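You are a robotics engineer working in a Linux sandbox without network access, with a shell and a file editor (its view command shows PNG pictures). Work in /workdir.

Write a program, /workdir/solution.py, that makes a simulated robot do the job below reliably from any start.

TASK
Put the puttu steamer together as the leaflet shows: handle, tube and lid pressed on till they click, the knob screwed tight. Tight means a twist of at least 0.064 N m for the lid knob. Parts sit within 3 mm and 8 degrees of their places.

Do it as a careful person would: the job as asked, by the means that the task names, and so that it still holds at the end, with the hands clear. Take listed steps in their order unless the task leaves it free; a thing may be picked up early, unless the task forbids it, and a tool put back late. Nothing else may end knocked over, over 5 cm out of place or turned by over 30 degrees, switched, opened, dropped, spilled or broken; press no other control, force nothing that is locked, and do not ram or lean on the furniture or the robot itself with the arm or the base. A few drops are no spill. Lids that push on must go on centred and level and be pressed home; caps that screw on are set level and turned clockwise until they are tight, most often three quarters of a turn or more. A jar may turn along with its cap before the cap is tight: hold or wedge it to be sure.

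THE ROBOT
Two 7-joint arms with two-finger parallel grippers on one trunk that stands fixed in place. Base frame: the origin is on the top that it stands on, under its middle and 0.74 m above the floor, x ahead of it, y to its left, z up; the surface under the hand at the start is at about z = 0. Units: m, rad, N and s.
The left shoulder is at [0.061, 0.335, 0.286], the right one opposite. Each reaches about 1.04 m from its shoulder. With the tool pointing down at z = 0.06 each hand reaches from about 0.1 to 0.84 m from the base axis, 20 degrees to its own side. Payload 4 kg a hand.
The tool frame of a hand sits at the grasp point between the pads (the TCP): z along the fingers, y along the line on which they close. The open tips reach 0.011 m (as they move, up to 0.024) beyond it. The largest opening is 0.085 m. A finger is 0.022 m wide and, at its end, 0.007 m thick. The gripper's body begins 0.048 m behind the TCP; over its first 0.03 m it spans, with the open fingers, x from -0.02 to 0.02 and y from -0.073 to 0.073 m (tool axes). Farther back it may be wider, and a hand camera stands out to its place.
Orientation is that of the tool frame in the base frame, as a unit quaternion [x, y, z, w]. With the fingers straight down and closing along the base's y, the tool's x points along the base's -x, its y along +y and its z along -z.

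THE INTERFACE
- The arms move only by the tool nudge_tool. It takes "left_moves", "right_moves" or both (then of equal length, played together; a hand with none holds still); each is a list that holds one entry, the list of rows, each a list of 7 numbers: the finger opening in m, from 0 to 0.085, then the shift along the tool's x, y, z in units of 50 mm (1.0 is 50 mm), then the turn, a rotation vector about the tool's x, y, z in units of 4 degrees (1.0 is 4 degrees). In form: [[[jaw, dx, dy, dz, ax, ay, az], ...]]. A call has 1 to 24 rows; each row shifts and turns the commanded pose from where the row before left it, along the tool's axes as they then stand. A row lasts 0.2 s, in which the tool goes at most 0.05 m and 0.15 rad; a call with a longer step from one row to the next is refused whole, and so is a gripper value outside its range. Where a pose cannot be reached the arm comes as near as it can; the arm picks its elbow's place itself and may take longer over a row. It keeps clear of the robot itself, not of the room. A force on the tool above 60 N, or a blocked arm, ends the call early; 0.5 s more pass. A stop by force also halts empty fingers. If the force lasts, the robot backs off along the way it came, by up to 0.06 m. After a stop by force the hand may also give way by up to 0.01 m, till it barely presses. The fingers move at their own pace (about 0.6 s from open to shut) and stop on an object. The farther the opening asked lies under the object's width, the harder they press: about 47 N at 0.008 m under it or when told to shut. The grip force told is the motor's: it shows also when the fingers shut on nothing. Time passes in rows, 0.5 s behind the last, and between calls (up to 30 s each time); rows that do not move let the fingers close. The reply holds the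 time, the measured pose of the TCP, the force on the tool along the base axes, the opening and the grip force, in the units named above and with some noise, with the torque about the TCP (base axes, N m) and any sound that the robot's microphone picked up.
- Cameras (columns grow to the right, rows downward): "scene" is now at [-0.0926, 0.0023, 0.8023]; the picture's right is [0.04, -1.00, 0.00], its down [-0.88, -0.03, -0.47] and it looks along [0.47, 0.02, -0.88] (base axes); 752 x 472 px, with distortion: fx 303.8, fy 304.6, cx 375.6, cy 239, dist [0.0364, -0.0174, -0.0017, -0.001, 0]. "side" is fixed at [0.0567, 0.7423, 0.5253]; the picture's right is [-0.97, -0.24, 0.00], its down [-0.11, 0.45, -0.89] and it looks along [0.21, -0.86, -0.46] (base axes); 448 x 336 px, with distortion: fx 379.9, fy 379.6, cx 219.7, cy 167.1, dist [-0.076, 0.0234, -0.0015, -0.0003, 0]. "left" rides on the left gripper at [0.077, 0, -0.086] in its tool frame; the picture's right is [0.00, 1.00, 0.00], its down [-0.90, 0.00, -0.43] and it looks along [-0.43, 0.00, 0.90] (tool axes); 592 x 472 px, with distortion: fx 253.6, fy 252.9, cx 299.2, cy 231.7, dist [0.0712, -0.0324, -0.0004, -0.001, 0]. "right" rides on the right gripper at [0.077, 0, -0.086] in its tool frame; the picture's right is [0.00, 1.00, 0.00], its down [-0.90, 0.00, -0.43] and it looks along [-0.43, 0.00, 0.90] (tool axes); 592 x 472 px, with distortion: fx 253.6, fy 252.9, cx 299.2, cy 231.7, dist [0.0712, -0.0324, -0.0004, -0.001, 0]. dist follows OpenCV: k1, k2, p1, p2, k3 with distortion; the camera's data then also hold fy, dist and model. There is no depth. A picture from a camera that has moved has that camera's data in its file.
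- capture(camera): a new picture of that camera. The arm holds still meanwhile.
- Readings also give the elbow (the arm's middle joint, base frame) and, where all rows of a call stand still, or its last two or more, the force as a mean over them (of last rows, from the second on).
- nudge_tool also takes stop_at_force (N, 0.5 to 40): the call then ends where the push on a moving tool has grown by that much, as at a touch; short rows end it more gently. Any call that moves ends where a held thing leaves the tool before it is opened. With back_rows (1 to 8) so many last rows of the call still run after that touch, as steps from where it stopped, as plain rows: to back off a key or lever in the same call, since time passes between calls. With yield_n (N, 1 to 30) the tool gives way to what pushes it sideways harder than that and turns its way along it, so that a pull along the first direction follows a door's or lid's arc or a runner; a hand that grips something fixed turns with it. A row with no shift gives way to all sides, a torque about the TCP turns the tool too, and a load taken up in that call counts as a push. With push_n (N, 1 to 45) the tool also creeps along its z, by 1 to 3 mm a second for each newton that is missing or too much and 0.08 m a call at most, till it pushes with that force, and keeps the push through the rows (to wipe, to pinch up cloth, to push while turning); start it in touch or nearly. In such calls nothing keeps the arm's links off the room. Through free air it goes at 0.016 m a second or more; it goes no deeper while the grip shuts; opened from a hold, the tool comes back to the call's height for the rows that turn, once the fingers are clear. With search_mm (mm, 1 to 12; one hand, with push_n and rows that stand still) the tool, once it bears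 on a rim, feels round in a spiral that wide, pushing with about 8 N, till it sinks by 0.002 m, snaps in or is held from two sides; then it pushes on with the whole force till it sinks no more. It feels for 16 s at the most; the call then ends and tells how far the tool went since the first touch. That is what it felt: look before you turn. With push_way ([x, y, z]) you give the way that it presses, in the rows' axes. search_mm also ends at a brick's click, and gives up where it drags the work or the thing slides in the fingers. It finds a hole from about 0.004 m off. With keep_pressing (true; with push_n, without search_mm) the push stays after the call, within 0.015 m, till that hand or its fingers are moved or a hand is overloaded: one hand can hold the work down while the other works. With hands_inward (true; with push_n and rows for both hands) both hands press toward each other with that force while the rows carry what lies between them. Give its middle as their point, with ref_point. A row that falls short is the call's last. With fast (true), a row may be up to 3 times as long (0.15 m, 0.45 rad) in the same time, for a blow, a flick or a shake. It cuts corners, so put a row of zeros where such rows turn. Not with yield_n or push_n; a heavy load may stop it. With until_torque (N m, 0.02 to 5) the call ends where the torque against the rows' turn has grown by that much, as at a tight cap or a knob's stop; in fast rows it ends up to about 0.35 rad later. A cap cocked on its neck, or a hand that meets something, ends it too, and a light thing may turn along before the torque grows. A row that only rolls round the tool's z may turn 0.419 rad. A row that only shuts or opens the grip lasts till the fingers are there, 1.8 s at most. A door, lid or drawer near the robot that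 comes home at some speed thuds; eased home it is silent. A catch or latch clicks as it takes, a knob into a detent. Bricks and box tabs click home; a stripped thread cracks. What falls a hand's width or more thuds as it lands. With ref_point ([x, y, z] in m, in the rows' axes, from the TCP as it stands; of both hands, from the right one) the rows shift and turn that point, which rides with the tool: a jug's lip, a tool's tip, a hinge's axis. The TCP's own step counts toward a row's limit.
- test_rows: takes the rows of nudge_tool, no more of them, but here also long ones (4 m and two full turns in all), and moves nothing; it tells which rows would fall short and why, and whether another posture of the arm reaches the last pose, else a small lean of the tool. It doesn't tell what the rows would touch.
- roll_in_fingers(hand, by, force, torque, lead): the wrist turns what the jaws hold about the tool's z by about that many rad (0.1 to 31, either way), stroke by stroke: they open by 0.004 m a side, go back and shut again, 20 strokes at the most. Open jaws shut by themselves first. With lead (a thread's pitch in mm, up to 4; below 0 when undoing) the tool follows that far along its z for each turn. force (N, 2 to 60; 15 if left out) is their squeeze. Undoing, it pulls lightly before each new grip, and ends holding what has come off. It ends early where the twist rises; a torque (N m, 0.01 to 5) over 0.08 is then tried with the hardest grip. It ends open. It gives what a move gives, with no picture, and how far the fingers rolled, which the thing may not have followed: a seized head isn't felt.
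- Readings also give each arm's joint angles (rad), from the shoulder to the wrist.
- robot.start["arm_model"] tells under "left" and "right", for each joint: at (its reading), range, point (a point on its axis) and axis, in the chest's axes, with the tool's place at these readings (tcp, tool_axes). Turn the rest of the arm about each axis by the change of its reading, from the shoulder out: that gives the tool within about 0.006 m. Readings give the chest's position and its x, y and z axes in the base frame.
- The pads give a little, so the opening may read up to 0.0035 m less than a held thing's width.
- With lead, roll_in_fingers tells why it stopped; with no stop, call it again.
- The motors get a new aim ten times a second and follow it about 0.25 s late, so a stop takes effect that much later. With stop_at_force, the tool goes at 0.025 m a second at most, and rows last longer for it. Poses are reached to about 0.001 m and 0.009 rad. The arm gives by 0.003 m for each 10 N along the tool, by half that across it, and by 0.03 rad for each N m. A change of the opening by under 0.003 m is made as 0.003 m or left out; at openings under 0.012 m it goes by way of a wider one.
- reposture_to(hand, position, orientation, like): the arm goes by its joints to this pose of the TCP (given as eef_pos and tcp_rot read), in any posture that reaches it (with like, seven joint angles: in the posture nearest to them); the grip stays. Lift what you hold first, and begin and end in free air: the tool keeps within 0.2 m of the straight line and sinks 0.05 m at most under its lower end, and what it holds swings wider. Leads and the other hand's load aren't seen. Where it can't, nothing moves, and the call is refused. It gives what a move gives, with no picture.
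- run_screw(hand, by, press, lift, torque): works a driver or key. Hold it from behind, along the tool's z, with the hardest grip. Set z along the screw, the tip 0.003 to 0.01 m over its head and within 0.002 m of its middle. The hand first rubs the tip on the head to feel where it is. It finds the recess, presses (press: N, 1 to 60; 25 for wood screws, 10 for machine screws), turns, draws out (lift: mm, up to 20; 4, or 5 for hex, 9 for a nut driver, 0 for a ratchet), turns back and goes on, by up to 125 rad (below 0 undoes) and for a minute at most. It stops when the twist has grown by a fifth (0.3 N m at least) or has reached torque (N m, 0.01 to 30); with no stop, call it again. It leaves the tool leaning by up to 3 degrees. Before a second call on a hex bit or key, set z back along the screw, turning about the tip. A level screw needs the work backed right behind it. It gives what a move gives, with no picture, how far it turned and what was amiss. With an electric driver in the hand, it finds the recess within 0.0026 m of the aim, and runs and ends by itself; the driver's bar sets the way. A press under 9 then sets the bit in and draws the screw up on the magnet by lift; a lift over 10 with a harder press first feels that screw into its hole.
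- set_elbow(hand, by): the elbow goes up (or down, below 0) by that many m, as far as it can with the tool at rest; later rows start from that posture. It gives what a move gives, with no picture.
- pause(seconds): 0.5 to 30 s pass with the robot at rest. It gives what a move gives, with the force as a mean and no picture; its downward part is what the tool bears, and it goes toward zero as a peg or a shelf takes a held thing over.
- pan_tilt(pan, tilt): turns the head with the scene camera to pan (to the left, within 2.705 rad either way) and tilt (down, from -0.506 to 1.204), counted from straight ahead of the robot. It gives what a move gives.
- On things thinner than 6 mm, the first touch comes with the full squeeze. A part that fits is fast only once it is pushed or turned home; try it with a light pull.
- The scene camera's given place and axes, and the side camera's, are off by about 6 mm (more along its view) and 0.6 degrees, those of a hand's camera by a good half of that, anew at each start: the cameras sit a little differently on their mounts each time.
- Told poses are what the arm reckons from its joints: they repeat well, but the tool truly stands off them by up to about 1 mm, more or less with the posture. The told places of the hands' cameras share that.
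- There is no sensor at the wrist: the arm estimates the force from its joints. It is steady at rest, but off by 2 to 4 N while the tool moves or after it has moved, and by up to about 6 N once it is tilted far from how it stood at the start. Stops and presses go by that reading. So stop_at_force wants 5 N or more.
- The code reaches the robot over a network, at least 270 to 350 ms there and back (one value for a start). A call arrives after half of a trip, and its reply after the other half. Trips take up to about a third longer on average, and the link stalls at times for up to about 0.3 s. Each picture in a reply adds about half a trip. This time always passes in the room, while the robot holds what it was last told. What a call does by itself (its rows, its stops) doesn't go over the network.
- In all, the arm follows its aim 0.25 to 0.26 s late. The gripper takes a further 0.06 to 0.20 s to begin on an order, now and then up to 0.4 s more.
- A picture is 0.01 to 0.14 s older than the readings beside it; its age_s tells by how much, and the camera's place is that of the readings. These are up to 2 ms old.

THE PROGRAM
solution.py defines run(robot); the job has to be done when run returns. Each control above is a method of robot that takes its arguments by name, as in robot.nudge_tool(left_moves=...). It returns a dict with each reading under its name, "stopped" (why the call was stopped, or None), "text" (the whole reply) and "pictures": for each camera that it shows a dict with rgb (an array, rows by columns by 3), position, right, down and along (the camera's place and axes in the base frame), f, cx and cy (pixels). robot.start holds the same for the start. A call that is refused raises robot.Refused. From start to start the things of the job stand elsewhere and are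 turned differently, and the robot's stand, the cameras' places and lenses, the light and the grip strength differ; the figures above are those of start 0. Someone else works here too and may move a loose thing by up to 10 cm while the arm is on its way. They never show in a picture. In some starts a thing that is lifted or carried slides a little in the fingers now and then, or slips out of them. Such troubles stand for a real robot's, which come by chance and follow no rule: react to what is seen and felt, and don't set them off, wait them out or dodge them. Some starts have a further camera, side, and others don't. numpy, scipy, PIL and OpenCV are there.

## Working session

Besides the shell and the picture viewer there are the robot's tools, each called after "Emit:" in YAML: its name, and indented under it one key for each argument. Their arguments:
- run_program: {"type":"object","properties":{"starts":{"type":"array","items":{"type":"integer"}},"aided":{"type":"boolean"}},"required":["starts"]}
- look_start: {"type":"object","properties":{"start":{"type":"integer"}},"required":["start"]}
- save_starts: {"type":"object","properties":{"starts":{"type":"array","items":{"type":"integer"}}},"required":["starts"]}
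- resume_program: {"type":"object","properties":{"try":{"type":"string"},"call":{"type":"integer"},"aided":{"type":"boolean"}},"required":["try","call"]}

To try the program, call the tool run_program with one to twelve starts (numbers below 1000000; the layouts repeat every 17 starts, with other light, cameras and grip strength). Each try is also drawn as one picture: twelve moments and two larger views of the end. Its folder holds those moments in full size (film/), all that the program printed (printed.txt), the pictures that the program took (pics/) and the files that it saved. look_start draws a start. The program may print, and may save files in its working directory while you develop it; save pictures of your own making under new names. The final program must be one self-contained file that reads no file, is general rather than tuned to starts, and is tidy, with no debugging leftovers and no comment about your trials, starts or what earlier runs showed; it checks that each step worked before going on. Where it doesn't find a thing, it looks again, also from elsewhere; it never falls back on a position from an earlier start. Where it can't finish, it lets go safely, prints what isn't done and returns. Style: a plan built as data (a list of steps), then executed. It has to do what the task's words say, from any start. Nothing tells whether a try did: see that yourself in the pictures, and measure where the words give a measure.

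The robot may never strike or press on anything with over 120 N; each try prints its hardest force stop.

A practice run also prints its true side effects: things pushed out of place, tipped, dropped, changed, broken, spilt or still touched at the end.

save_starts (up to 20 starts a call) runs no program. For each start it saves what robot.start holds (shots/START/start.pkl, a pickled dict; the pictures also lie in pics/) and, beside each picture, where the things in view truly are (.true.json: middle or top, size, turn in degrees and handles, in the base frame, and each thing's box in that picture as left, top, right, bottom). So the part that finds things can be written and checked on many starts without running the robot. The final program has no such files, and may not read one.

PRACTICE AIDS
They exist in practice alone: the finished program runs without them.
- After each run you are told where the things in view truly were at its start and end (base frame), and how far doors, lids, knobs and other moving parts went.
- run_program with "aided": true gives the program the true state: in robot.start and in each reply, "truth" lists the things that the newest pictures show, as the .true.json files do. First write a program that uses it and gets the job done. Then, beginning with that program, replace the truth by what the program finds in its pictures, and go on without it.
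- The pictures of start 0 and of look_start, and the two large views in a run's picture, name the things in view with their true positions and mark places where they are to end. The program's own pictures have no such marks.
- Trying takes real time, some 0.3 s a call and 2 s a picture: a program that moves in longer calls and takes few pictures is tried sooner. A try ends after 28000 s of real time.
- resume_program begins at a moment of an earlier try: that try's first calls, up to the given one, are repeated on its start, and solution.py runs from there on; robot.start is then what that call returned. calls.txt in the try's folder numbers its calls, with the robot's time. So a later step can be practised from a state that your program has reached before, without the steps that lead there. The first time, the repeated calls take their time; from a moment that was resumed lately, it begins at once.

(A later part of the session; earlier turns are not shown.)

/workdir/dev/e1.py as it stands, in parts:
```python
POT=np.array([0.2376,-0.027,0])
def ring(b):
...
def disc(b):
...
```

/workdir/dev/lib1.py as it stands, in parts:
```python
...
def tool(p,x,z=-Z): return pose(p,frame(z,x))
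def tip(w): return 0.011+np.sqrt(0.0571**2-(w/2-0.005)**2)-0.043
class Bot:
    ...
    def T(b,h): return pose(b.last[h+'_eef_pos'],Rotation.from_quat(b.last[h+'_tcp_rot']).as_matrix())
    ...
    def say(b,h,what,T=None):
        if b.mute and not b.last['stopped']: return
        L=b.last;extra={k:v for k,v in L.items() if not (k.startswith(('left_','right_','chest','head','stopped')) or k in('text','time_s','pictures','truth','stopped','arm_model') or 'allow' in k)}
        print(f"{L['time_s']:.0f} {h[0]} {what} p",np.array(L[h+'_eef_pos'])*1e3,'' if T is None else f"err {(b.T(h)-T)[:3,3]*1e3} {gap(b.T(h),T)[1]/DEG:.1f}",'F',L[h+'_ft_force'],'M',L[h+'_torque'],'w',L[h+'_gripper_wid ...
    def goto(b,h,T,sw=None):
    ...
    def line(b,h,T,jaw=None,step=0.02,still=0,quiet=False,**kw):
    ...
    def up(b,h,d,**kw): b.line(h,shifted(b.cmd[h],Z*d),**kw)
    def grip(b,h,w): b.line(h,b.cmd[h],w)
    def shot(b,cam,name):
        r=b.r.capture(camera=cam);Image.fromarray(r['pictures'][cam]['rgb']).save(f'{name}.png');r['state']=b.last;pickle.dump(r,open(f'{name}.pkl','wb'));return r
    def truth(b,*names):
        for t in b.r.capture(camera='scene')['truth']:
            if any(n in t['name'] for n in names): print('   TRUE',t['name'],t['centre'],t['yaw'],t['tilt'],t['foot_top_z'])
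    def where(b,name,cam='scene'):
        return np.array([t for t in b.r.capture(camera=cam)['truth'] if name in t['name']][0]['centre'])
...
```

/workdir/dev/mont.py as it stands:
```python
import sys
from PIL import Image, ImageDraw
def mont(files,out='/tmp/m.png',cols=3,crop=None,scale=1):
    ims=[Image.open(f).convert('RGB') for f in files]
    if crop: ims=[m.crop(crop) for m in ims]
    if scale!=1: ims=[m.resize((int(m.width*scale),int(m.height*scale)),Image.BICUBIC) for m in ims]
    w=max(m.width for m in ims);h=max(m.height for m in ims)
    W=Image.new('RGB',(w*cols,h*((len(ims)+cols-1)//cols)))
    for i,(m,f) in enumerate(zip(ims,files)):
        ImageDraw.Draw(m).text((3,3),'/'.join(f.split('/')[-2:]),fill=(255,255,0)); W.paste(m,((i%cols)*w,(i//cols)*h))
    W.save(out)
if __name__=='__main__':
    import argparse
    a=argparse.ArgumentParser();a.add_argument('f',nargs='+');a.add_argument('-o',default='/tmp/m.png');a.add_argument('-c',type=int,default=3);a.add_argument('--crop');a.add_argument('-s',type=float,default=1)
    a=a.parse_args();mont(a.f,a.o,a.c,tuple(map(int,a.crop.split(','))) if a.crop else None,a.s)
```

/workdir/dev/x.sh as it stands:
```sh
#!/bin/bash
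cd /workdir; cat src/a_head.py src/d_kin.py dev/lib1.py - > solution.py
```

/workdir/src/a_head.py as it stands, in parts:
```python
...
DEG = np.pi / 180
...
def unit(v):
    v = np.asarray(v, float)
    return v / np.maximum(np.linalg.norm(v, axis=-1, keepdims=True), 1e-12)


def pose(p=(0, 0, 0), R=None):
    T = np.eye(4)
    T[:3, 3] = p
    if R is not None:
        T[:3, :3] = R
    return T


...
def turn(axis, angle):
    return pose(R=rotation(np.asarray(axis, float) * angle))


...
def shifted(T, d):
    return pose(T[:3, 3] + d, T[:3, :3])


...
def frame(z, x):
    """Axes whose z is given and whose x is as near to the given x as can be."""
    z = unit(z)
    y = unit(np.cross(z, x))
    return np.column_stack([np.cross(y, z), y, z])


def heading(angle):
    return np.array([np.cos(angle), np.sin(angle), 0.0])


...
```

Emit:
run_program:
  starts: [0]
  aided: true

```text
start 0: the program crashed; ended at 39 s after 18 calls; force stops 0; side effects: none; picture: runs/015_start0/film.png
truly, at the start (base frame, m): puttu pot middle [0.234, -0.038, 0.056], turned -108.0 degrees; gasket ring middle [0.334, 0.18, 0.015], turned 72.0 degrees; steam disc middle [0.249, 0.257, 0.023], turned -41.0 degrees; wooden grip sleeve middle [0.435, -0.218, 0.039], turned 47.0 degrees; puttu tube middle [0.453, 0.073, 0.028], turned -77.0 degrees; tube lid middle [0.373, -0.331, 0.021], turned 37.0 degrees; lid knob middle [0.293, -0.267, 0.021], turned -111.0 degrees; pot handle middle [0.21, -0.313, 0.021], turned -178.0 degrees; puttu steamer leaflet middle [0.609, -0.179, 0.133], turned -85.0 degrees; parts board middle [0.324, -0.257, 0.005], turned -89.0 degrees; parts board middle [0.338, 0.238, 0.005], turned -93.0 degrees
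truly, at the end (base frame, m): puttu pot middle [0.234, -0.038, 0.056], turned -108.0 degrees; gasket ring middle [0.238, -0.028, 0.093], turned 74.0 degrees; steam disc middle [0.249, 0.258, 0.023], turned -41.0 degrees; wooden grip sleeve middle [0.435, -0.218, 0.039], turned 47.0 degrees; puttu tube middle [0.453, 0.073, 0.028], turned -77.0 degrees; tube lid middle [0.373, -0.331, 0.021], turned 37.0 degrees; lid knob middle [0.293, -0.267, 0.021], turned -111.0 degrees; pot handle middle [0.21, -0.313, 0.021], turned -178.0 degrees; parts board middle [0.324, -0.257, 0.005], turned -89.0 degrees; puttu steamer leaflet middle [0.609, -0.179, 0.133], turned -85.0 degrees; parts board middle [0.338, 0.238, 0.005], turned -93.0 degrees
27 l line ['stop_at_force'] p [236.9  -2.6 136.9] err [-0.4 -0.2  3.4] 0.2 F [-0.7, 0.8, 0.7] M [-0.13, -0.07, -0.01] w 0.008 47.1 stopped in row 12 (left hand): the force on the tool changed by as muc 
37 l line ['stop_at_force'] p [238.  -28.1 117.7] err [ 0.4  -1.1  12.03] 0.3 F [-3.4, 2.8, 25.0] M [0.44, -0.07, 0.03] w 0.0504 6.7  
   TRUE gasket ring [0.238, -0.028, 0.092] 74.0 0 [0.088, 0.097]
38 l line  p [237.7 -27.1 152.3] err [  0.1   -0.1  -43.37] 0.2 F [-1.1, -1.1, -0.4] M [0.23, -0.05, -0.09] w 0.0489 0.1 stopped in row 3 (left hand): the held thing left the tool; the comman 
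stopped in row 3 (left hand): the held thing left the tool; the commanded pose is now the measured one
Traceback (most recent call last):
  File "solution.py", line 251, in run
    ring(b);disc(b)
    ~~~~^^^
  File "solution.py", line 238, in ring
    b.line(h,shifted(P,Z*-0.036),step=0.002,stop_at_force=28,still=2);b.truth('ring');b.up(h,0.09)
                                                                                      ~~~~^^^^^^^^
  File "solution.py", line 211, in up
    def up(b,h,d,**kw): b.line(h,shifted(b.cmd[h],Z*d),**kw)
                        ~~~~~~^^^^^^^^^^^^^^^^^^^^^^^^^^^^^^
  File "solution.py", line 210, in line
    if b.last['stopped'] and not kw: print(b.last['stopped']);raise SystemError('stopped')
                                                              ^^^^^^^^^^^^^^^^^^^^^^^^^^^^
SystemError: stopped
```

```bash
cd /workdir
sed -i "s/b.truth('ring');b.up(h,0.09)/b.truth('ring');b.grip(h,0.056);b.up(h,0.1)/" dev/e1.py
(cat dev/e1.py; cat <<'EOF'
def run(robot):
    b=Bot(robot);h='left'
    ring(b);disc(b)
    a=unit([-0.974,-0.225,-0.017]);c=np.array([0.453,0.073,0.028]);tube=pose(c-0.07*a,frame(a,Z))
    phi=60*DEG;g=pose((0,0,0.10),frame(-Z*np.cos(phi)-X*np.sin(phi),-Z));g=g@pose((0,0,0.0))
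    G=tube@g;b.goto(h,shifted(G,Z*0.14));b.line(h,G,0.08);b.shot(h,'tube_open');b.grip(h,0);b.up(h,0.25);b.shot(h,'tube_held');b.truth('tube')
    P=pose(POT+Z*0.150)@turn(Z,60*DEG)@g;b.goto(h,P);b.shot(h,'tube_over');b.truth('tube','pot')
EOF
) | dev/x.sh
```

```text
(no output)
```

Emit:
run_program:
  starts: [0]
  aided: true

```text
start 0: the program ran to its end; ended at 104 s after 58 calls; force stops 0; side effects: pt tube is still touched; picture: runs/016_start0/film.png
truly, at the start (base frame, m): puttu pot middle [0.234, -0.038, 0.056], turned -108.0 degrees; gasket ring middle [0.334, 0.18, 0.015], turned 72.0 degrees; steam disc middle [0.249, 0.257, 0.023], turned -41.0 degrees; wooden grip sleeve middle [0.435, -0.218, 0.039], turned 47.0 degrees; puttu tube middle [0.453, 0.073, 0.028], turned -77.0 degrees; tube lid middle [0.373, -0.331, 0.021], turned 37.0 degrees; lid knob middle [0.293, -0.267, 0.021], turned -111.0 degrees; pot handle middle [0.21, -0.313, 0.021], turned -178.0 degrees; puttu steamer leaflet middle [0.609, -0.179, 0.133], turned -85.0 degrees; parts board middle [0.324, -0.257, 0.005], turned -89.0 degrees; parts board middle [0.338, 0.238, 0.005], turned -93.0 degrees
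truly, at the end (base frame, m): puttu pot middle [0.234, -0.038, 0.056], turned -108.0 degrees; gasket ring middle [0.238, -0.028, 0.093], turned 74.0 degrees; steam disc middle [0.238, -0.027, 0.118], turned -41.0 degrees; wooden grip sleeve middle [0.435, -0.218, 0.039], turned 47.0 degrees; puttu tube middle [0.237, -0.028, 0.219], turned -97.0 degrees; tube lid middle [0.373, -0.331, 0.021], turned 37.0 degrees; lid knob middle [0.293, -0.267, 0.021], turned -111.0 degrees; pot handle middle [0.21, -0.313, 0.021], turned -178.0 degrees; puttu steamer leaflet middle [0.609, -0.179, 0.133], turned -85.0 degrees; parts board middle [0.324, -0.257, 0.005], turned -89.0 degrees; parts board middle [0.338, 0.236, 0.005], turned -93.0 degrees
-0.27, -0.01] w 0.008 46.9 stopped in row 12 (left hand): the force on the tool changed by as muc 
47 l line ['stop_at_force'] p [236.9 -28.9 117.5] err [-0.7  -1.9  11.83] 0.4 F [-1.9, 4.2, 24.7] M [0.4, -0.02, 0.03] w 0.0504 6.8  
   TRUE gasket ring [0.238, -0.028, 0.092] 74.0 0 [0.088, 0.097]
50 l line  p [236.7 -28.7 118.3] err [-0.9  -1.7  12.63] 0.4 F [0.2, -0.2, 0.2] M [-0.04, -0.1, 0.03] w 0.0556 0.1  
51 l line  p [237.6 -27.2 206.1] err [ 0.   -0.2   0.43] 0.3 F [-0.6, 0.2, -0.3] M [-0.13, -0.07, -0.06] w 0.0556 0.0  
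59 l line  p [256.2 255.8  47.7] err [-0.01 -0.2  -0.33] 0.3 F [-0.8, -0.1, -0.1] M [-0.14, -0.13, 0.15] w 0.0349 0.1  
61 l line  p [255.9 255.7  47.5] err [-0.31 -0.3  -0.53] 0.3 F [-1.1, -0.3, -0.3] M [-0.13, -0.16, 0.14] w 0.012 46.6  
63 l line  p [257.1 256.2 188.1] err [0.89 0.2  0.07] 0.3 F [-1.4, -0.4, -0.9] M [-0.05, -0.28, 0.02] w 0.012 46.5  
[ -7.1  -0.2 -25.1]
   TRUE steam disc [0.237, -0.027, 0.154] -41.0 0 [0.142, 0.167]
70 l line  p [244.3 -26.1 152.7] err [-0.4  0.7  0.1] 0.2 F [-0.2, 0.5, -1.1] M [-0.15, -0.02, 0.08] w 0.012 46.6  
74 l line ['stop_at_force'] p [245.1 -27.  142.4] err [ 0.4 -0.2  4.8] 0.2 F [-1.1, -1.1, 2.1] M [0.1, -0.24, -0.04] w 0.012 46.7 stopped in row 14 (left hand): the force on the tool changed by as muc 
   TRUE steam disc [0.238, -0.027, 0.118] -41.0 0 [0.105, 0.13]
76 l line  p [245.1 -27.  142.4] err [0. 0. 0.] 0.0 F [-1.1, -1.4, 1.5] M [0.11, -0.25, -0.04] w 0.0304 0.0  
77 l line  p [244.9 -26.4 182.6] err [-0.2  0.6  0.2] 0.0 F [-0.4, -0.5, -2.4] M [-0.09, -0.05, 0.13] w 0.0304 0.1  
   TRUE steam disc [0.238, -0.027, 0.118] -41.0 0 [0.105, 0.13]
80 l line  p [245.6 -27.  232.9] err [0.5 0.  0.5] 0.0 F [-1.3, -0.8, -1.7] M [-0.06, -0.17, 0.02] w 0.0304 0.1  
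87 l line  p [424.   66.5  27.3] err [ 0.23  0.25 -0.19] 0.4 F [-1.7, 1.5, 1.3] M [-0.23, 0.07, -0.16] w 0.0808 0.0  
90 l line  p [423.7  65.8  28.2] err [-0.07 -0.45  0.71] 0.1 F [-0.2, 0.2, 5.1] M [-0.08, -0.09, -0.12] w 0.0517 46.6  
93 l line  p [423.2  66.4 277.5] err [-0.57  0.15  0.01] 0.2 F [-0.4, -1.0, -2.2] M [0.09, 0.08, 0.04] w 0.0517 46.4  
   TRUE puttu tube [0.453, 0.073, 0.277] -74.0 91 [0.238, 0.316]
   TRUE tube lid [0.373, -0.331, 0.021] 37.0 0 [0.01, 0.031]
   TRUE puttu pot [0.234, -0.038, 0.056] -108.0 0 [0.0, 0.112]
   TRUE puttu tube [0.237, -0.028, 0.219] -97.0 0 [0.149, 0.289]
   TRUE tube lid [0.373, -0.331, 0.021] 37.0 0 [0.01, 0.031]
   TRUE pot handle [0.21, -0.313, 0.021] -178.0 0 [0.01, 0.032]
```

```bash
cd /workdir/runs/016_start0; tail -3 calls.txt; python ../../dev/mont.py disc.png disc_over.png disc_on.png tube_open.png tube_held.png tube_over.png -c 3
```

```text
56 102.7 s reposture_to
57 103.2 s capture
58 103.8 s capture
```

View /tmp/m.png

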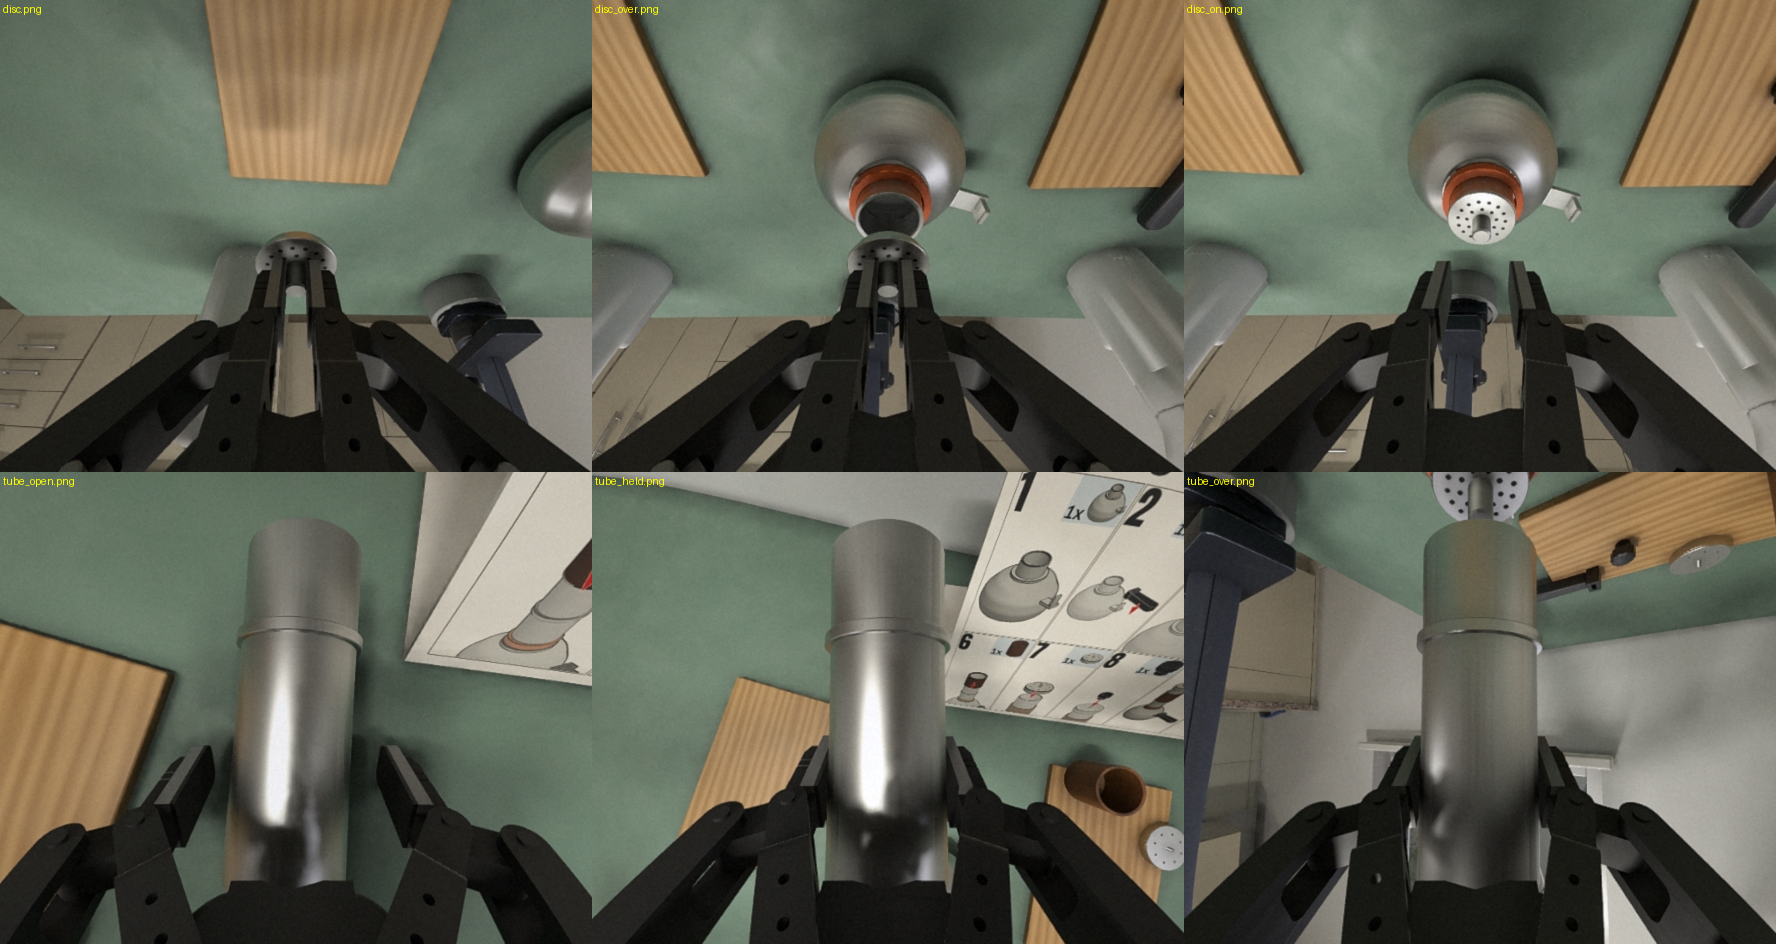

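```bash
cd /workdir
(cat dev/e1.py; cat <<'EOF'
def run(robot):
    b=Bot(robot);h='left';b.truth('puttu t','disc','ring')
    P=b.cmd[h];b.line(h,shifted(P,-Z*0.028));b.shot(h,'near');b.truth('puttu t')
    b.line(h,shifted(P,-Z*0.056),step=0.001,stop_at_force=8,still=2);b.truth('puttu t');b.shot(h,'in')
    for f in (8,14,20,26,32,38,44):
        R=b.cmd[h][:3,:3];b.line(h,b.cmd[h],push_n=f,push_way=(R.T@-Z).tolist(),still=4);b.truth('puttu t')
        if 'heard' in b.last: break
    b.shot(h,'home');b.truth('puttu','ring','disc')
EOF
) | dev/x.sh
```

```text
(no output)
```

Emit:
resume_program:
  try: "016_start0"
  call: 56
  aided: true

```text
start 0: the program ran to its end; ended at 123 s after 16 calls; force stops 0; side effects: pt tube is still touched; picture: runs/017_start0/film.png
truly, at the start (base frame, m): puttu pot middle [0.234, -0.038, 0.056], turned -108.0 degrees; gasket ring middle [0.334, 0.18, 0.015], turned 72.0 degrees; steam disc middle [0.249, 0.257, 0.023], turned -41.0 degrees; wooden grip sleeve middle [0.435, -0.218, 0.039], turned 47.0 degrees; puttu tube middle [0.453, 0.073, 0.028], turned -77.0 degrees; tube lid middle [0.373, -0.331, 0.021], turned 37.0 degrees; lid knob middle [0.293, -0.267, 0.021], turned -111.0 degrees; pot handle middle [0.21, -0.313, 0.021], turned -178.0 degrees; puttu steamer leaflet middle [0.609, -0.179, 0.133], turned -85.0 degrees; parts board middle [0.324, -0.257, 0.005], turned -89.0 degrees; parts board middle [0.338, 0.238, 0.005], turned -93.0 degrees
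truly, at the end (base frame, m): puttu pot middle [0.234, -0.038, 0.056], turned -108.0 degrees; gasket ring middle [0.238, -0.028, 0.093], turned 74.0 degrees; steam disc middle [0.238, -0.027, 0.118], turned -41.0 degrees; wooden grip sleeve middle [0.435, -0.218, 0.039], turned 47.0 degrees; puttu tube middle [0.238, -0.027, 0.167], turned -97.0 degrees; tube lid middle [0.373, -0.331, 0.021], turned 37.0 degrees; lid knob middle [0.293, -0.267, 0.021], turned -111.0 degrees; pot handle middle [0.21, -0.313, 0.021], turned -178.0 degrees; puttu steamer leaflet middle [0.609, -0.179, 0.133], turned -85.0 degrees; parts board middle [0.324, -0.257, 0.005], turned -89.0 degrees; parts board middle [0.338, 0.236, 0.005], turned -93.0 degrees
   TRUE gasket ring [0.238, -0.028, 0.093] 74.0 0 [0.088, 0.097]
   TRUE steam disc [0.238, -0.027, 0.118] -41.0 0 [0.105, 0.13]
   TRUE puttu tube [0.238, -0.028, 0.219] -97.0 0 [0.149, 0.289]
104 l line  p [237.6 -26.3 221.7] err [-0.1  1.2 -0.2] 0.1 F [-0.6, -1.2, -0.3] M [0.03, -0.27, -0.15] w 0.0517 46.8  
   TRUE puttu tube [0.237, -0.027, 0.191] -97.0 0 [0.121, 0.262]
113 l line ['stop_at_force'] p [237.7 -26.9 199. ] err [0.  0.6 5.1] 0.0 F [0.4, -0.8, 0.4] M [-0.2, -0.26, -0.23] w 0.0517 45.8 stopped in row 4 (left hand): the force on the tool changed by as much 
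   TRUE puttu tube [0.237, -0.028, 0.168] -97.0 0 [0.098, 0.239]
116 l line ['push_n'] p [237.9 -27.1 198.9] err [ 0.2 -0.2 -0.1] 0.2 F [0.4, -0.4, 5.2] M [-0.2, -0.22, -0.24] w 0.0517 46.2  
   TRUE puttu tube [0.238, -0.028, 0.168] -97.0 0 [0.098, 0.238]
118 l line ['push_n'] p [237.8 -27.  198.8] err [-0.1  0.1 -0.1] 0.1 F [0.3, 0.7, 12.9] M [-0.1, -0.21, -0.26] w 0.0517 46.4  
   TRUE puttu tube [0.238, -0.028, 0.168] -97.0 0 [0.098, 0.238]
121 l line ['push_n'] p [238.  -26.4 198. ] err [ 0.2  0.6 -0.8] 0.3 F [1.1, 2.2, 16.7] M [-0.13, 0.03, -0.22] w 0.0517 46.5  {'heard': 'snap'}
   TRUE puttu tube [0.238, -0.027, 0.167] -97.0 0 [0.097, 0.237]
   TRUE puttu pot [0.234, -0.038, 0.056] -108.0 0 [0.0, 0.112]
   TRUE gasket ring [0.238, -0.028, 0.093] 74.0 0 [0.088, 0.097]
   TRUE steam disc [0.238, -0.027, 0.118] -41.0 0 [0.105, 0.13]
   TRUE puttu tube [0.238, -0.027, 0.167] -97.0 0 [0.097, 0.237]
   TRUE puttu steamer leaflet [0.609, -0.179, 0.133] -85.0 0 [0.0, 0.265]
```

```bash
cd /workdir; tail -4 runs/017_start0/calls.txt
(cat dev/e1.py; cat <<'EOF'
def run(robot):
    b=Bot(robot);h='left';b.grip(h,0.08);b.line(h,b.cmd[h]@pose((0,0,-0.12)));b.mute=True;b.goto(h,tool((0.3,0.33,0.35),X))
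    h='right';POT=np.array([0.2378,-0.0272,0]);x=heading(20*DEG)
    C=np.array([0.435,-0.218,0.068]);G=tool(C+Z*(tip(0.06)-0.012),Y)
    b.goto(h,shifted(G,Z*0.14));b.line(h,G,0.08);b.grip(h,0);b.up(h,0.28);b.mute=False
    P=tool(POT+Z*(0.237+0.046+tip(0.06)),Y);b.line(h,shifted(P,Z*0.02));b.shot(h,'sl_over');b.truth('sleeve')
    b.line(h,shifted(P,Z*0.003));b.line(h,shifted(P,-Z*0.012),step=0.001,stop_at_force=6);b.truth('sleeve')
    b.line(h,shifted(P,-Z*0.10),step=0.004,stop_at_force=8);b.truth('sleeve');b.shot(h,'sl_in');b.grip(h,0.08);b.truth('sleeve');b.up(h,0.1);b.shot(h,'sl_on')
    C=np.array([0.373,-0.331,0.023]);G=tool(C+Z*(tip(0.059)-0.009),Y);b.mute=True
    b.line(h,shifted(G,Z*0.28));b.line(h,G,0.08);b.grip(h,0);b.up(h,0.26);b.mute=False
    P=tool(POT+Z*(0.237+0.004+tip(0.059)),Y);b.line(h,shifted(P,Z*0.02));b.shot(h,'lid_over');b.truth('tube lid')
    b.line(h,shifted(P,Z*0.003));b.line(h,shifted(P,-Z*0.016),step=0.001,stop_at_force=6);b.truth('tube lid');b.shot(h,'lid_in')
    for f in (8,14,20,26,32,38,44):
        b.line(h,b.cmd[h],push_n=f,still=4)
        if 'heard' in b.last: break
    b.truth('tube lid');b.grip(h,0.08);b.up(h,0.05);b.shot(h,'lid_on')
EOF
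) | dev/x.sh
```

```text
69 120.8 s nudge_tool
70 121.1 s capture
71 121.6 s capture
72 122.3 s capture
```

Emit:
resume_program:
  try: "017_start0"
  call: 69
  aided: true

```text
start 0: the program ran to its end; ended at 198 s after 39 calls; force stops 0; side effects: none; picture: runs/018_start0/film.png
truly, at the start (base frame, m): puttu pot middle [0.234, -0.038, 0.056], turned -108.0 degrees; gasket ring middle [0.334, 0.18, 0.015], turned 72.0 degrees; steam disc middle [0.249, 0.257, 0.023], turned -41.0 degrees; wooden grip sleeve middle [0.435, -0.218, 0.039], turned 47.0 degrees; puttu tube middle [0.453, 0.073, 0.028], turned -77.0 degrees; tube lid middle [0.373, -0.331, 0.021], turned 37.0 degrees; lid knob middle [0.293, -0.267, 0.021], turned -111.0 degrees; pot handle middle [0.21, -0.313, 0.021], turned -178.0 degrees; puttu steamer leaflet middle [0.609, -0.179, 0.133], turned -85.0 degrees; parts board middle [0.324, -0.257, 0.005], turned -89.0 degrees; parts board middle [0.338, 0.238, 0.005], turned -93.0 degrees
truly, at the end (base frame, m): puttu pot middle [0.234, -0.038, 0.056], turned -108.0 degrees; gasket ring middle [0.238, -0.028, 0.093], turned 74.0 degrees; steam disc middle [0.238, -0.027, 0.118], turned -41.0 degrees; wooden grip sleeve middle [0.238, -0.027, 0.169], turned 49.0 degrees; puttu tube middle [0.238, -0.027, 0.167], turned -97.0 degrees; tube lid middle [0.238, -0.027, 0.238], turned 36.0 degrees; lid knob middle [0.293, -0.267, 0.021], turned -111.0 degrees; pot handle middle [0.21, -0.313, 0.021], turned -178.0 degrees; parts board middle [0.338, 0.236, 0.005], turned -93.0 degrees; parts board middle [0.324, -0.257, 0.005], turned -89.0 degrees; puttu steamer leaflet middle [0.609, -0.179, 0.133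], turned -85.0 degrees
123 l line  p [237.8 -26.3 197.9] err [ 0.2  0.2 -0.1] 0.1 F [0.4, -0.8, -0.1] M [-0.13, -0.19, -0.26] w 0.0808 0.1  
125 l line  p [290.   63.6 252.1] err [ 0.24 -0.37 -5.02] 0.5 F [1.3, -1.2, -0.1] M [-0.12, -0.17, -0.31] w 0.0808 0.1  
147 r line  p [237.3 -27.6 322. ] err [-0.5  -0.4  -0.34] 0.2 F [1.3, 0.1, -0.3] M [0.11, 0.18, 0.05] w 0.0596 46.1  
   TRUE wooden grip sleeve [0.238, -0.027, 0.286] 49.0 0 [0.257, 0.316]
150 r line  p [238.2 -27.4 305.5] err [ 0.4  -0.2   0.16] 0.2 F [0.1, 0.1, 0.7] M [0.14, 0.08, 0.12] w 0.0596 46.1  
154 r line ['stop_at_force'] p [237.7 -27.8 290.9] err [-0.1  -0.6   0.56] 0.2 F [2.2, -1.2, -0.7] M [0.21, 0.31, 0.09] w 0.0596 46.1  
   TRUE wooden grip sleeve [0.238, -0.027, 0.255] 49.0 0 [0.226, 0.284]
160 r line ['stop_at_force'] p [237.6 -27.4 205.2] err [-0.2  -0.2   2.86] 0.2 F [0.6, -1.9, 0.8] M [0.21, 0.06, 0.21] w 0.0596 46.4 stopped in row 22 (right hand): the force on the tool changed by as mu 
   TRUE wooden grip sleeve [0.238, -0.027, 0.169] 49.0 0 [0.14, 0.198]
162 r line  p [237.7 -27.4 205.2] err [0.1 0.  0. ] 0.0 F [0.5, -1.6, 0.2] M [0.23, 0.05, 0.21] w 0.0804 0.1  
   TRUE wooden grip sleeve [0.238, -0.027, 0.169] 49.0 0 [0.14, 0.198]
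165 r line  p [237.4 -27.7 305.8] err [-0.2 -0.3  0.6] 0.2 F [-0.2, -0.5, -1.0] M [0.09, -0.13, -0.04] w 0.0804 0.0  
183 r line  p [236.6 -26.5 279.4] err [-1.2   0.7  -1.18] 0.1 F [1.1, 0.1, 0.9] M [0.02, 0.08, 0.02] w 0.0584 46.2  
   TRUE tube lid [0.237, -0.026, 0.267] 37.0 0 [0.256, 0.277]
186 r line  p [236.9 -26.5 262. ] err [-0.9   0.7  -1.58] 0.1 F [0.8, -1.1, -0.3] M [0.18, -0.02, 0.13] w 0.0584 47.2  
189 r line ['stop_at_force'] p [237.5 -26.8 252. ] err [-0.3   0.4   7.42] 0.2 F [1.2, -2.0, 1.0] M [0.14, 0.1, 0.07] w 0.0584 46.6 stopped in row 15 (right hand): the force on the tool changed by as mu 
   TRUE tube lid [0.238, -0.026, 0.239] 36.0 0 [0.228, 0.25]
192 r line ['push_n'] p [237.2 -26.4 251.8] err [-0.3  0.4 -0.2] 0.1 F [1.5, -2.9, 7.0] M [0.12, 0.06, 0.06] w 0.0584 46.6  
194 r line ['push_n'] p [237.6 -26.6 250.7] err [ 0.4 -0.2 -1.1] 0.2 F [0.9, -4.2, 13.5] M [0.06, 0.12, 0.09] w 0.0584 46.7  {'heard': 'snap'}
   TRUE tube lid [0.238, -0.026, 0.238] 36.0 0 [0.227, 0.249]
196 r line  p [237.5 -26.8 250.6] err [-0.1 -0.2 -0.1] 0.2 F [1.8, -0.5, -0.3] M [0.13, 0.18, 0.04] w 0.0804 0.0  
198 r line  p [237.5 -26.3 295.7] err [-0.1  0.3 -5. ] 0.3 F [1.5, -0.2, -0.5] M [0.05, 0.28, -0.09] w 0.0804 0.1
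```

```bash
cd /workdir; tail -3 runs/018_start0/calls.txt
(cat dev/e1.py; cat <<'EOF'
def run(robot):
    b=Bot(robot);h='right';POT=np.array([0.2378,-0.0267,0]);b.mute=True
    C=np.array([0.2935,-0.267,0.032]);G=tool(C+Z*(tip(0.026)-0.009),Y)
    b.line(h,shifted(G,Z*0.26),0.05);b.line(h,G);b.mute=False;b.grip(h,0);b.up(h,0.26);b.truth('knob');b.mute=True
    S=tool((0.42,-0.06,0.30),Z,Y);b.goto(h,S);K=np.array([0.42,-0.025,0.30]);b.shot(h,'k_own')
    for k,(z,x) in enumerate([(unit([0,-1,-0.3]),Z),(unit([0.3,-0.5,-1]),-Y*-1)]):
        R=frame(z,x);cam=np.array([0.077,0,-0.086]);p=K-R@(cam+0.15*unit([-0.1,0,1]))
        b.goto('left',pose(p,R));b.shot('left',f'k{k}')
    b.goto('left',tool((0.3,0.33,0.35),X))
    P=tool(POT+Z*(0.248+0.013+tip(0.026)),Y);b.goto(h,shifted(P,Z*0.03));b.mute=False;b.line(h,shifted(P,Z*0.012));b.shot(h,'k_over');b.truth('knob','lid')
EOF
) | dev/x.sh
```

```text
106 196.3 s nudge_tool
107 197.8 s nudge_tool
108 198.1 s capture
```

Emit:
resume_program:
  try: "018_start0"
  call: 107
  aided: true

```text
start 0: the program crashed; ended at 241 s after 19 calls; force stops 0; side effects: pt knob is still touched; picture: runs/019_start0/film.png
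truly, at the start (base frame, m): puttu pot middle [0.234, -0.038, 0.056], turned -108.0 degrees; gasket ring middle [0.334, 0.18, 0.015], turned 72.0 degrees; steam disc middle [0.249, 0.257, 0.023], turned -41.0 degrees; wooden grip sleeve middle [0.435, -0.218, 0.039], turned 47.0 degrees; puttu tube middle [0.453, 0.073, 0.028], turned -77.0 degrees; tube lid middle [0.373, -0.331, 0.021], turned 37.0 degrees; lid knob middle [0.293, -0.267, 0.021], turned -111.0 degrees; pot handle middle [0.21, -0.313, 0.021], turned -178.0 degrees; puttu steamer leaflet middle [0.609, -0.179, 0.133], turned -85.0 degrees; parts board middle [0.324, -0.257, 0.005], turned -89.0 degrees; parts board middle [0.338, 0.238, 0.005], turned -93.0 degrees
truly, at the end (base frame, m): puttu pot middle [0.209, 0.004, 0.056], turned -109.0 degrees; gasket ring middle [0.213, 0.014, 0.093], turned 73.0 degrees; wooden grip sleeve middle [0.212, 0.015, 0.169], turned 36.0 degrees; puttu tube middle [0.212, 0.014, 0.167], turned -98.0 degrees; tube lid middle [0.394, -0.328, 0.021], turned 33.0 degrees; lid knob middle [0.42, -0.033, 0.301], turned 179.0 degrees; pot handle middle [0.21, -0.313, 0.021], turned -178.0 degrees; puttu steamer leaflet middle [0.609, -0.179, 0.133], turned -85.0 degrees; parts board middle [0.338, 0.236, 0.005], turned -93.0 degrees; parts board middle [0.324, -0.257, 0.005], turned -89.0 degrees
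203 r line  p [ 293.2 -267.6   47.9] err [-0.3  -0.6   0.36] 0.2 F [1.6, -1.3, -0.6] M [0.32, 0.26, 0.0] w 0.026 46.8  
207 r line  p [ 294.6 -267.5  307.8] err [ 1.1  -0.5   0.26] 0.3 F [0.2, -0.3, -0.1] M [0.06, 0.07, -0.01] w 0.026 46.4  
   TRUE lid knob [0.294, -0.266, 0.281] -111.0 0 [0.27, 0.292]
refused 5 7 [-0.09  0.59 -0.04  2.13 -1.39  1.31  2.71] [ 0.77  0.11  0.    1.64 -0.17  0.89 -2.2 ] [ 0.53  0.25 -0.01  1.78 -0.52  1.01 -0.8 ] [ 0.37 -0.    0.28] it found no way there; nothing moved
Traceback (most recent call last):
  File "solution.py", line 256, in run
    b.goto('left',pose(p,R));b.shot('left',f'k{k}')
    ~~~~~~^^^^^^^^^^^^^^^^^^
  File "solution.py", line 195, in goto
    try: b.last=b.r.reposture_to(hand=h,position=Tk[:3,3].tolist(),orientation=Rotation.from_matrix(Tk[:3,:3]).as_quat().tolist(),like=qk.tolist());b.cmd[h]=Tk
                ~~~~~~~~~~~~~~~~^^^^^^^^^^^^^^^^^^^^^^^^^^^^^^^^^^^^^^^^^^^^^^^^^^^^^^^^^^^^^^^^^^^^^^^^^^^^^^^^^^^^^^^^^^^^^^^^^^^^^^^^^^^^^^^^^^^
Refused: it found no way there; nothing moved
```

```bash
cd /workdir
cat >> dev/e1.py <<'EOF'
def fetch(b,h,name,top,w,depth,P,jaw):
    for k in range(4):
        try:
            C=b.where(name,h)+Z*top;G=tool(C+Z*(tip(w)-depth),Y)
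            b.goto(h,shifted(G,Z*0.28));b.line(h,G,jaw);b.grip(h,0);b.up(h,0.28);b.line(h,P);return
        except SystemError: b.cmd[h]=b.T(h);b.line(h,tool((0.35,-0.25,0.35),Y))
def upper(b):
    h='left';b.grip(h,0.08);b.line(h,b.cmd[h]@pose((0,0,-0.12)));b.mute=True;b.goto(h,tool((0.3,0.33,0.35),X))
    h='right';POT=np.array([0.2378,-0.0272,0]);b.goto(h,tool((0.35,-0.25,0.35),Y))
    P=tool(POT+Z*(0.237+0.046+tip(0.06)),Y);fetch(b,h,'sleeve',0.029,0.06,0.012,shifted(P,Z*0.02),0.08)
    b.line(h,shifted(P,Z*0.003));b.line(h,shifted(P,-Z*0.012),step=0.001,stop_at_force=6)
    b.line(h,shifted(P,-Z*0.10),step=0.004,stop_at_force=8);b.truth('sleeve');b.grip(h,0.08);b.up(h,0.1);b.line(h,tool((0.35,-0.25,0.35),Y))
    P=tool(POT+Z*(0.237+0.004+tip(0.059)),Y);fetch(b,h,'tube lid',0.002,0.059,0.009,shifted(P,Z*0.02),0.08)
    b.line(h,shifted(P,Z*0.003));b.line(h,shifted(P,-Z*0.016),step=0.001,stop_at_force=6)
    b.line(h,b.cmd[h],push_n=25,still=4);b.truth('tube lid');b.grip(h,0.08);b.up(h,0.07);b.line(h,tool((0.35,-0.25,0.35),Y))
EOF
(cat dev/e1.py; cat <<'EOF'
def run(robot):
    b=Bot(robot);upper(b);h='right';POT=np.array([0.2378,-0.0267,0])
    P=tool(POT+Z*(0.248+0.013+tip(0.026)),Y);fetch(b,h,'knob',0.011,0.026,0.009,shifted(P,Z*0.02),0.05);b.mute=False
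    b.shot(h,'k_over');b.truth('knob','tube lid');b.line(h,shifted(P,Z*0.003));b.line(h,shifted(P,-Z*0.012),step=0.001,stop_at_force=6,still=2);b.truth('knob');b.shot(h,'k_on')
    for k in range(5):
        b.last=robot.roll_in_fingers(hand=h,by=3.0,force=15,torque=0.075,lead=1.0);b.say(h,'roll');print(b.last['stopped'])
        print([(t['name'][-4:],t['yaw'],t['foot_top_z'][0]) for t in robot.capture(camera='scene')['truth'] if any(n in t['name'] for n in('knob','tube','u pot'))]);b.shot(h,f'k{k}')
EOF
) | dev/x.sh
```

```text
(no output)
```

Emit:
resume_program:
  try: "017_start0"
  call: 69
  aided: true

```text
start 0: the program ran to its end; ended at 340 s after 65 calls; force stops 0; side effects: none; picture: runs/020_start0/film.png
truly, at the start (base frame, m): puttu pot middle [0.234, -0.038, 0.056], turned -108.0 degrees; gasket ring middle [0.334, 0.18, 0.015], turned 72.0 degrees; steam disc middle [0.249, 0.257, 0.023], turned -41.0 degrees; wooden grip sleeve middle [0.435, -0.218, 0.039], turned 47.0 degrees; puttu tube middle [0.453, 0.073, 0.028], turned -77.0 degrees; tube lid middle [0.373, -0.331, 0.021], turned 37.0 degrees; lid knob middle [0.293, -0.267, 0.021], turned -111.0 degrees; pot handle middle [0.21, -0.313, 0.021], turned -178.0 degrees; puttu steamer leaflet middle [0.609, -0.179, 0.133], turned -85.0 degrees; parts board middle [0.324, -0.257, 0.005], turned -89.0 degrees; parts board middle [0.338, 0.238, 0.005], turned -93.0 degrees
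truly, at the end (base frame, m): puttu pot middle [0.231, -0.036, 0.056], turned -121.0 degrees; gasket ring middle [0.237, -0.027, 0.093], turned 61.0 degrees; wooden grip sleeve middle [0.118, 0.272, 0.029], turned -55.0 degrees; puttu tube middle [0.236, -0.027, 0.167], turned -110.0 degrees; tube lid middle [0.236, -0.027, 0.238], turned 23.0 degrees; lid knob middle [0.236, -0.027, 0.253], turned 116.0 degrees; pot handle middle [0.21, -0.313, 0.021], turned -178.0 degrees; parts board middle [0.338, 0.236, 0.005], turned -93.0 degrees; parts board middle [0.324, -0.257, 0.005], turned -89.0 degrees; puttu steamer leaflet middle [0.609, -0.179, 0.133], turned -85.0 degrees
ed in row 6 (right hand): the held thing left the tool; the commanded pose is now the measured one
167 r line ['stop_at_force'] p [237.8 -27.4 303.5] err [ 0.   -0.2  13.16] 0.2 F [0.1, -1.0, 0.3] M [0.15, -0.01, 0.14] w 0.058 46.5 stopped in row 6 (right hand): the force on the tool changed by as muc 
168 r line ['stop_at_force'] p [237.9 -27.3 303.5] err [  0.1   -0.1  101.16] 0.2 F [1.0, -0.8, 0.0] M [0.14, 0.08, 0.1] w 0.058 46.1 stopped in row 2 (right hand): the force on the tool changed by as muc 
   TRUE wooden grip sleeve [0.238, -0.027, 0.267] 91.0 90 [0.23, 0.304]
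197 r line ['stop_at_force'] p [237.2 -27.1 251.5] err [-0.6   0.1   6.92] 0.2 F [1.7, -1.1, 1.1] M [0.05, 0.25, 0.07] w 0.0584 46.3 stopped in row 18 (right hand): the force on the tool changed by as mu 
   TRUE tube lid [0.238, -0.025, 0.238] 35.0 0 [0.227, 0.249]
   TRUE tube lid [0.237, -0.027, 0.238] 35.0 0 [0.227, 0.248]
   TRUE lid knob [0.238, -0.027, 0.279] -103.0 0 [0.268, 0.29]
225 r line  p [238.6 -26.2 288.9] err [0.8  0.5  0.36] 0.1 F [2.0, -0.8, -0.4] M [0.24, 0.24, 0.1] w 0.0256 46.1  
227 r line ['stop_at_force'] p [238.4 -26.1 285.4] err [ 0.6   0.6  11.86] 0.1 F [0.4, -0.5, 0.5] M [0.16, 0.08, 0.2] w 0.0256 46.4 stopped in row 7 (right hand): the force on the tool changed by as muc 
   TRUE lid knob [0.238, -0.026, 0.259] -103.0 0 [0.248, 0.27]
237 r roll p [237.2 -26.  284.9]  F [1.9, -1.9, -0.5] M [0.35, 0.22, 0.11] w 0.0384 0.0  {'fingers rolled': 3.002, 'strokes': 2}
None
[(' pot', -109.0, 0.0), ('tube', -97.0, 0.097), (' lid', 35.0, 0.227), ('knob', 85.0, 0.244)]
262 r roll p [237.1 -26.  284.5]  F [0.7, -0.9, 0.2] M [0.18, 0.08, 0.1] w 0.0384 0.1  {'fingers rolled': 3.002, 'strokes': 3}
None
[(' pot', -111.0, 0.0), ('tube', -100.0, 0.097), (' lid', 33.0, 0.227), ('knob', -87.0, 0.243)]
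287 r roll p [237.4 -26.2 284.1]  F [1.5, -0.8, 0.0] M [0.14, 0.24, 0.0] w 0.0384 0.2  {'fingers rolled': 3.002, 'strokes': 3}
None
[(' pot', -114.0, 0.0), ('tube', -103.0, 0.097), (' lid', 30.0, 0.227), ('knob', 101.0, 0.243)]
313 r roll p [237.1 -26.5 283.6]  F [0.8, -0.7, -0.3] M [0.16, 0.07, 0.03] w 0.0384 0.1  {'fingers rolled': 3.002, 'strokes': 3}
None
[(' pot', -118.0, 0.0), ('tube', -107.0, 0.097), (' lid', 26.0, 0.227), ('knob', -72.0, 0.242)]
339 r roll p [236.7 -26.5 283.6]  F [1.3, -0.8, -0.8] M [0.15, 0.21, 0.09] w 0.0384 0.0  {'fingers rolled': 3.002, 'strokes': 3}
None
[(' pot', -121.0, 0.0), ('tube', -110.0, 0.097), (' lid', 23.0, 0.227), ('knob', 116.0, 0.242)]
```

```bash
cd /workdir
sed -i "s/^    P=tool(POT+Z\*(0.237+0.046+tip(0.06)),Y);fetch.*//; s/^    b.line(h,shifted(P,Z\*0.003));b.line(h,shifted(P,-Z\*0.012),step=0.001,stop_at_force=6)$//; s/^    b.line(h,shifted(P,-Z\*0.10),step=0.004.*//" dev/e1.py
(cat dev/e1.py; cat <<'EOF'
def run(robot):
    b=Bot(robot);upper(b);h='right';POT=np.array([0.2376,-0.0269,0])
    P=tool(POT+Z*(0.248+0.013+tip(0.026)),Y);fetch(b,h,'knob',0.011,0.026,0.009,shifted(P,Z*0.02),0.05);b.mute=False
    def tr(): print([(t['name'][-4:],t['yaw'],t['foot_top_z'][0]) for t in robot.capture(camera='scene')['truth'] if any(n in t['name'] for n in('knob','tube l','u pot'))])
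    b.shot(h,'k_over');b.truth('knob');b.line(h,shifted(P,Z*0.003));b.line(h,shifted(P,-Z*0.012),step=0.001,stop_at_force=6,still=2);tr()
    b.line(h,b.cmd[h],push_n=8,search_mm=3,still=2);tr();b.line(h,b.T(h),still=1)
    for k,(by,tq) in enumerate([(20,0.075),(12,0.075),(3,0.075),(3,0.12),(3,0.2),(3,0.3)]):
        b.last=robot.roll_in_fingers(hand=h,by=by,force=15,torque=tq,lead=1.0);b.say(h,'roll');print(b.last['stopped']);tr()
EOF
) | dev/x.sh
```

```text
(no output)
```

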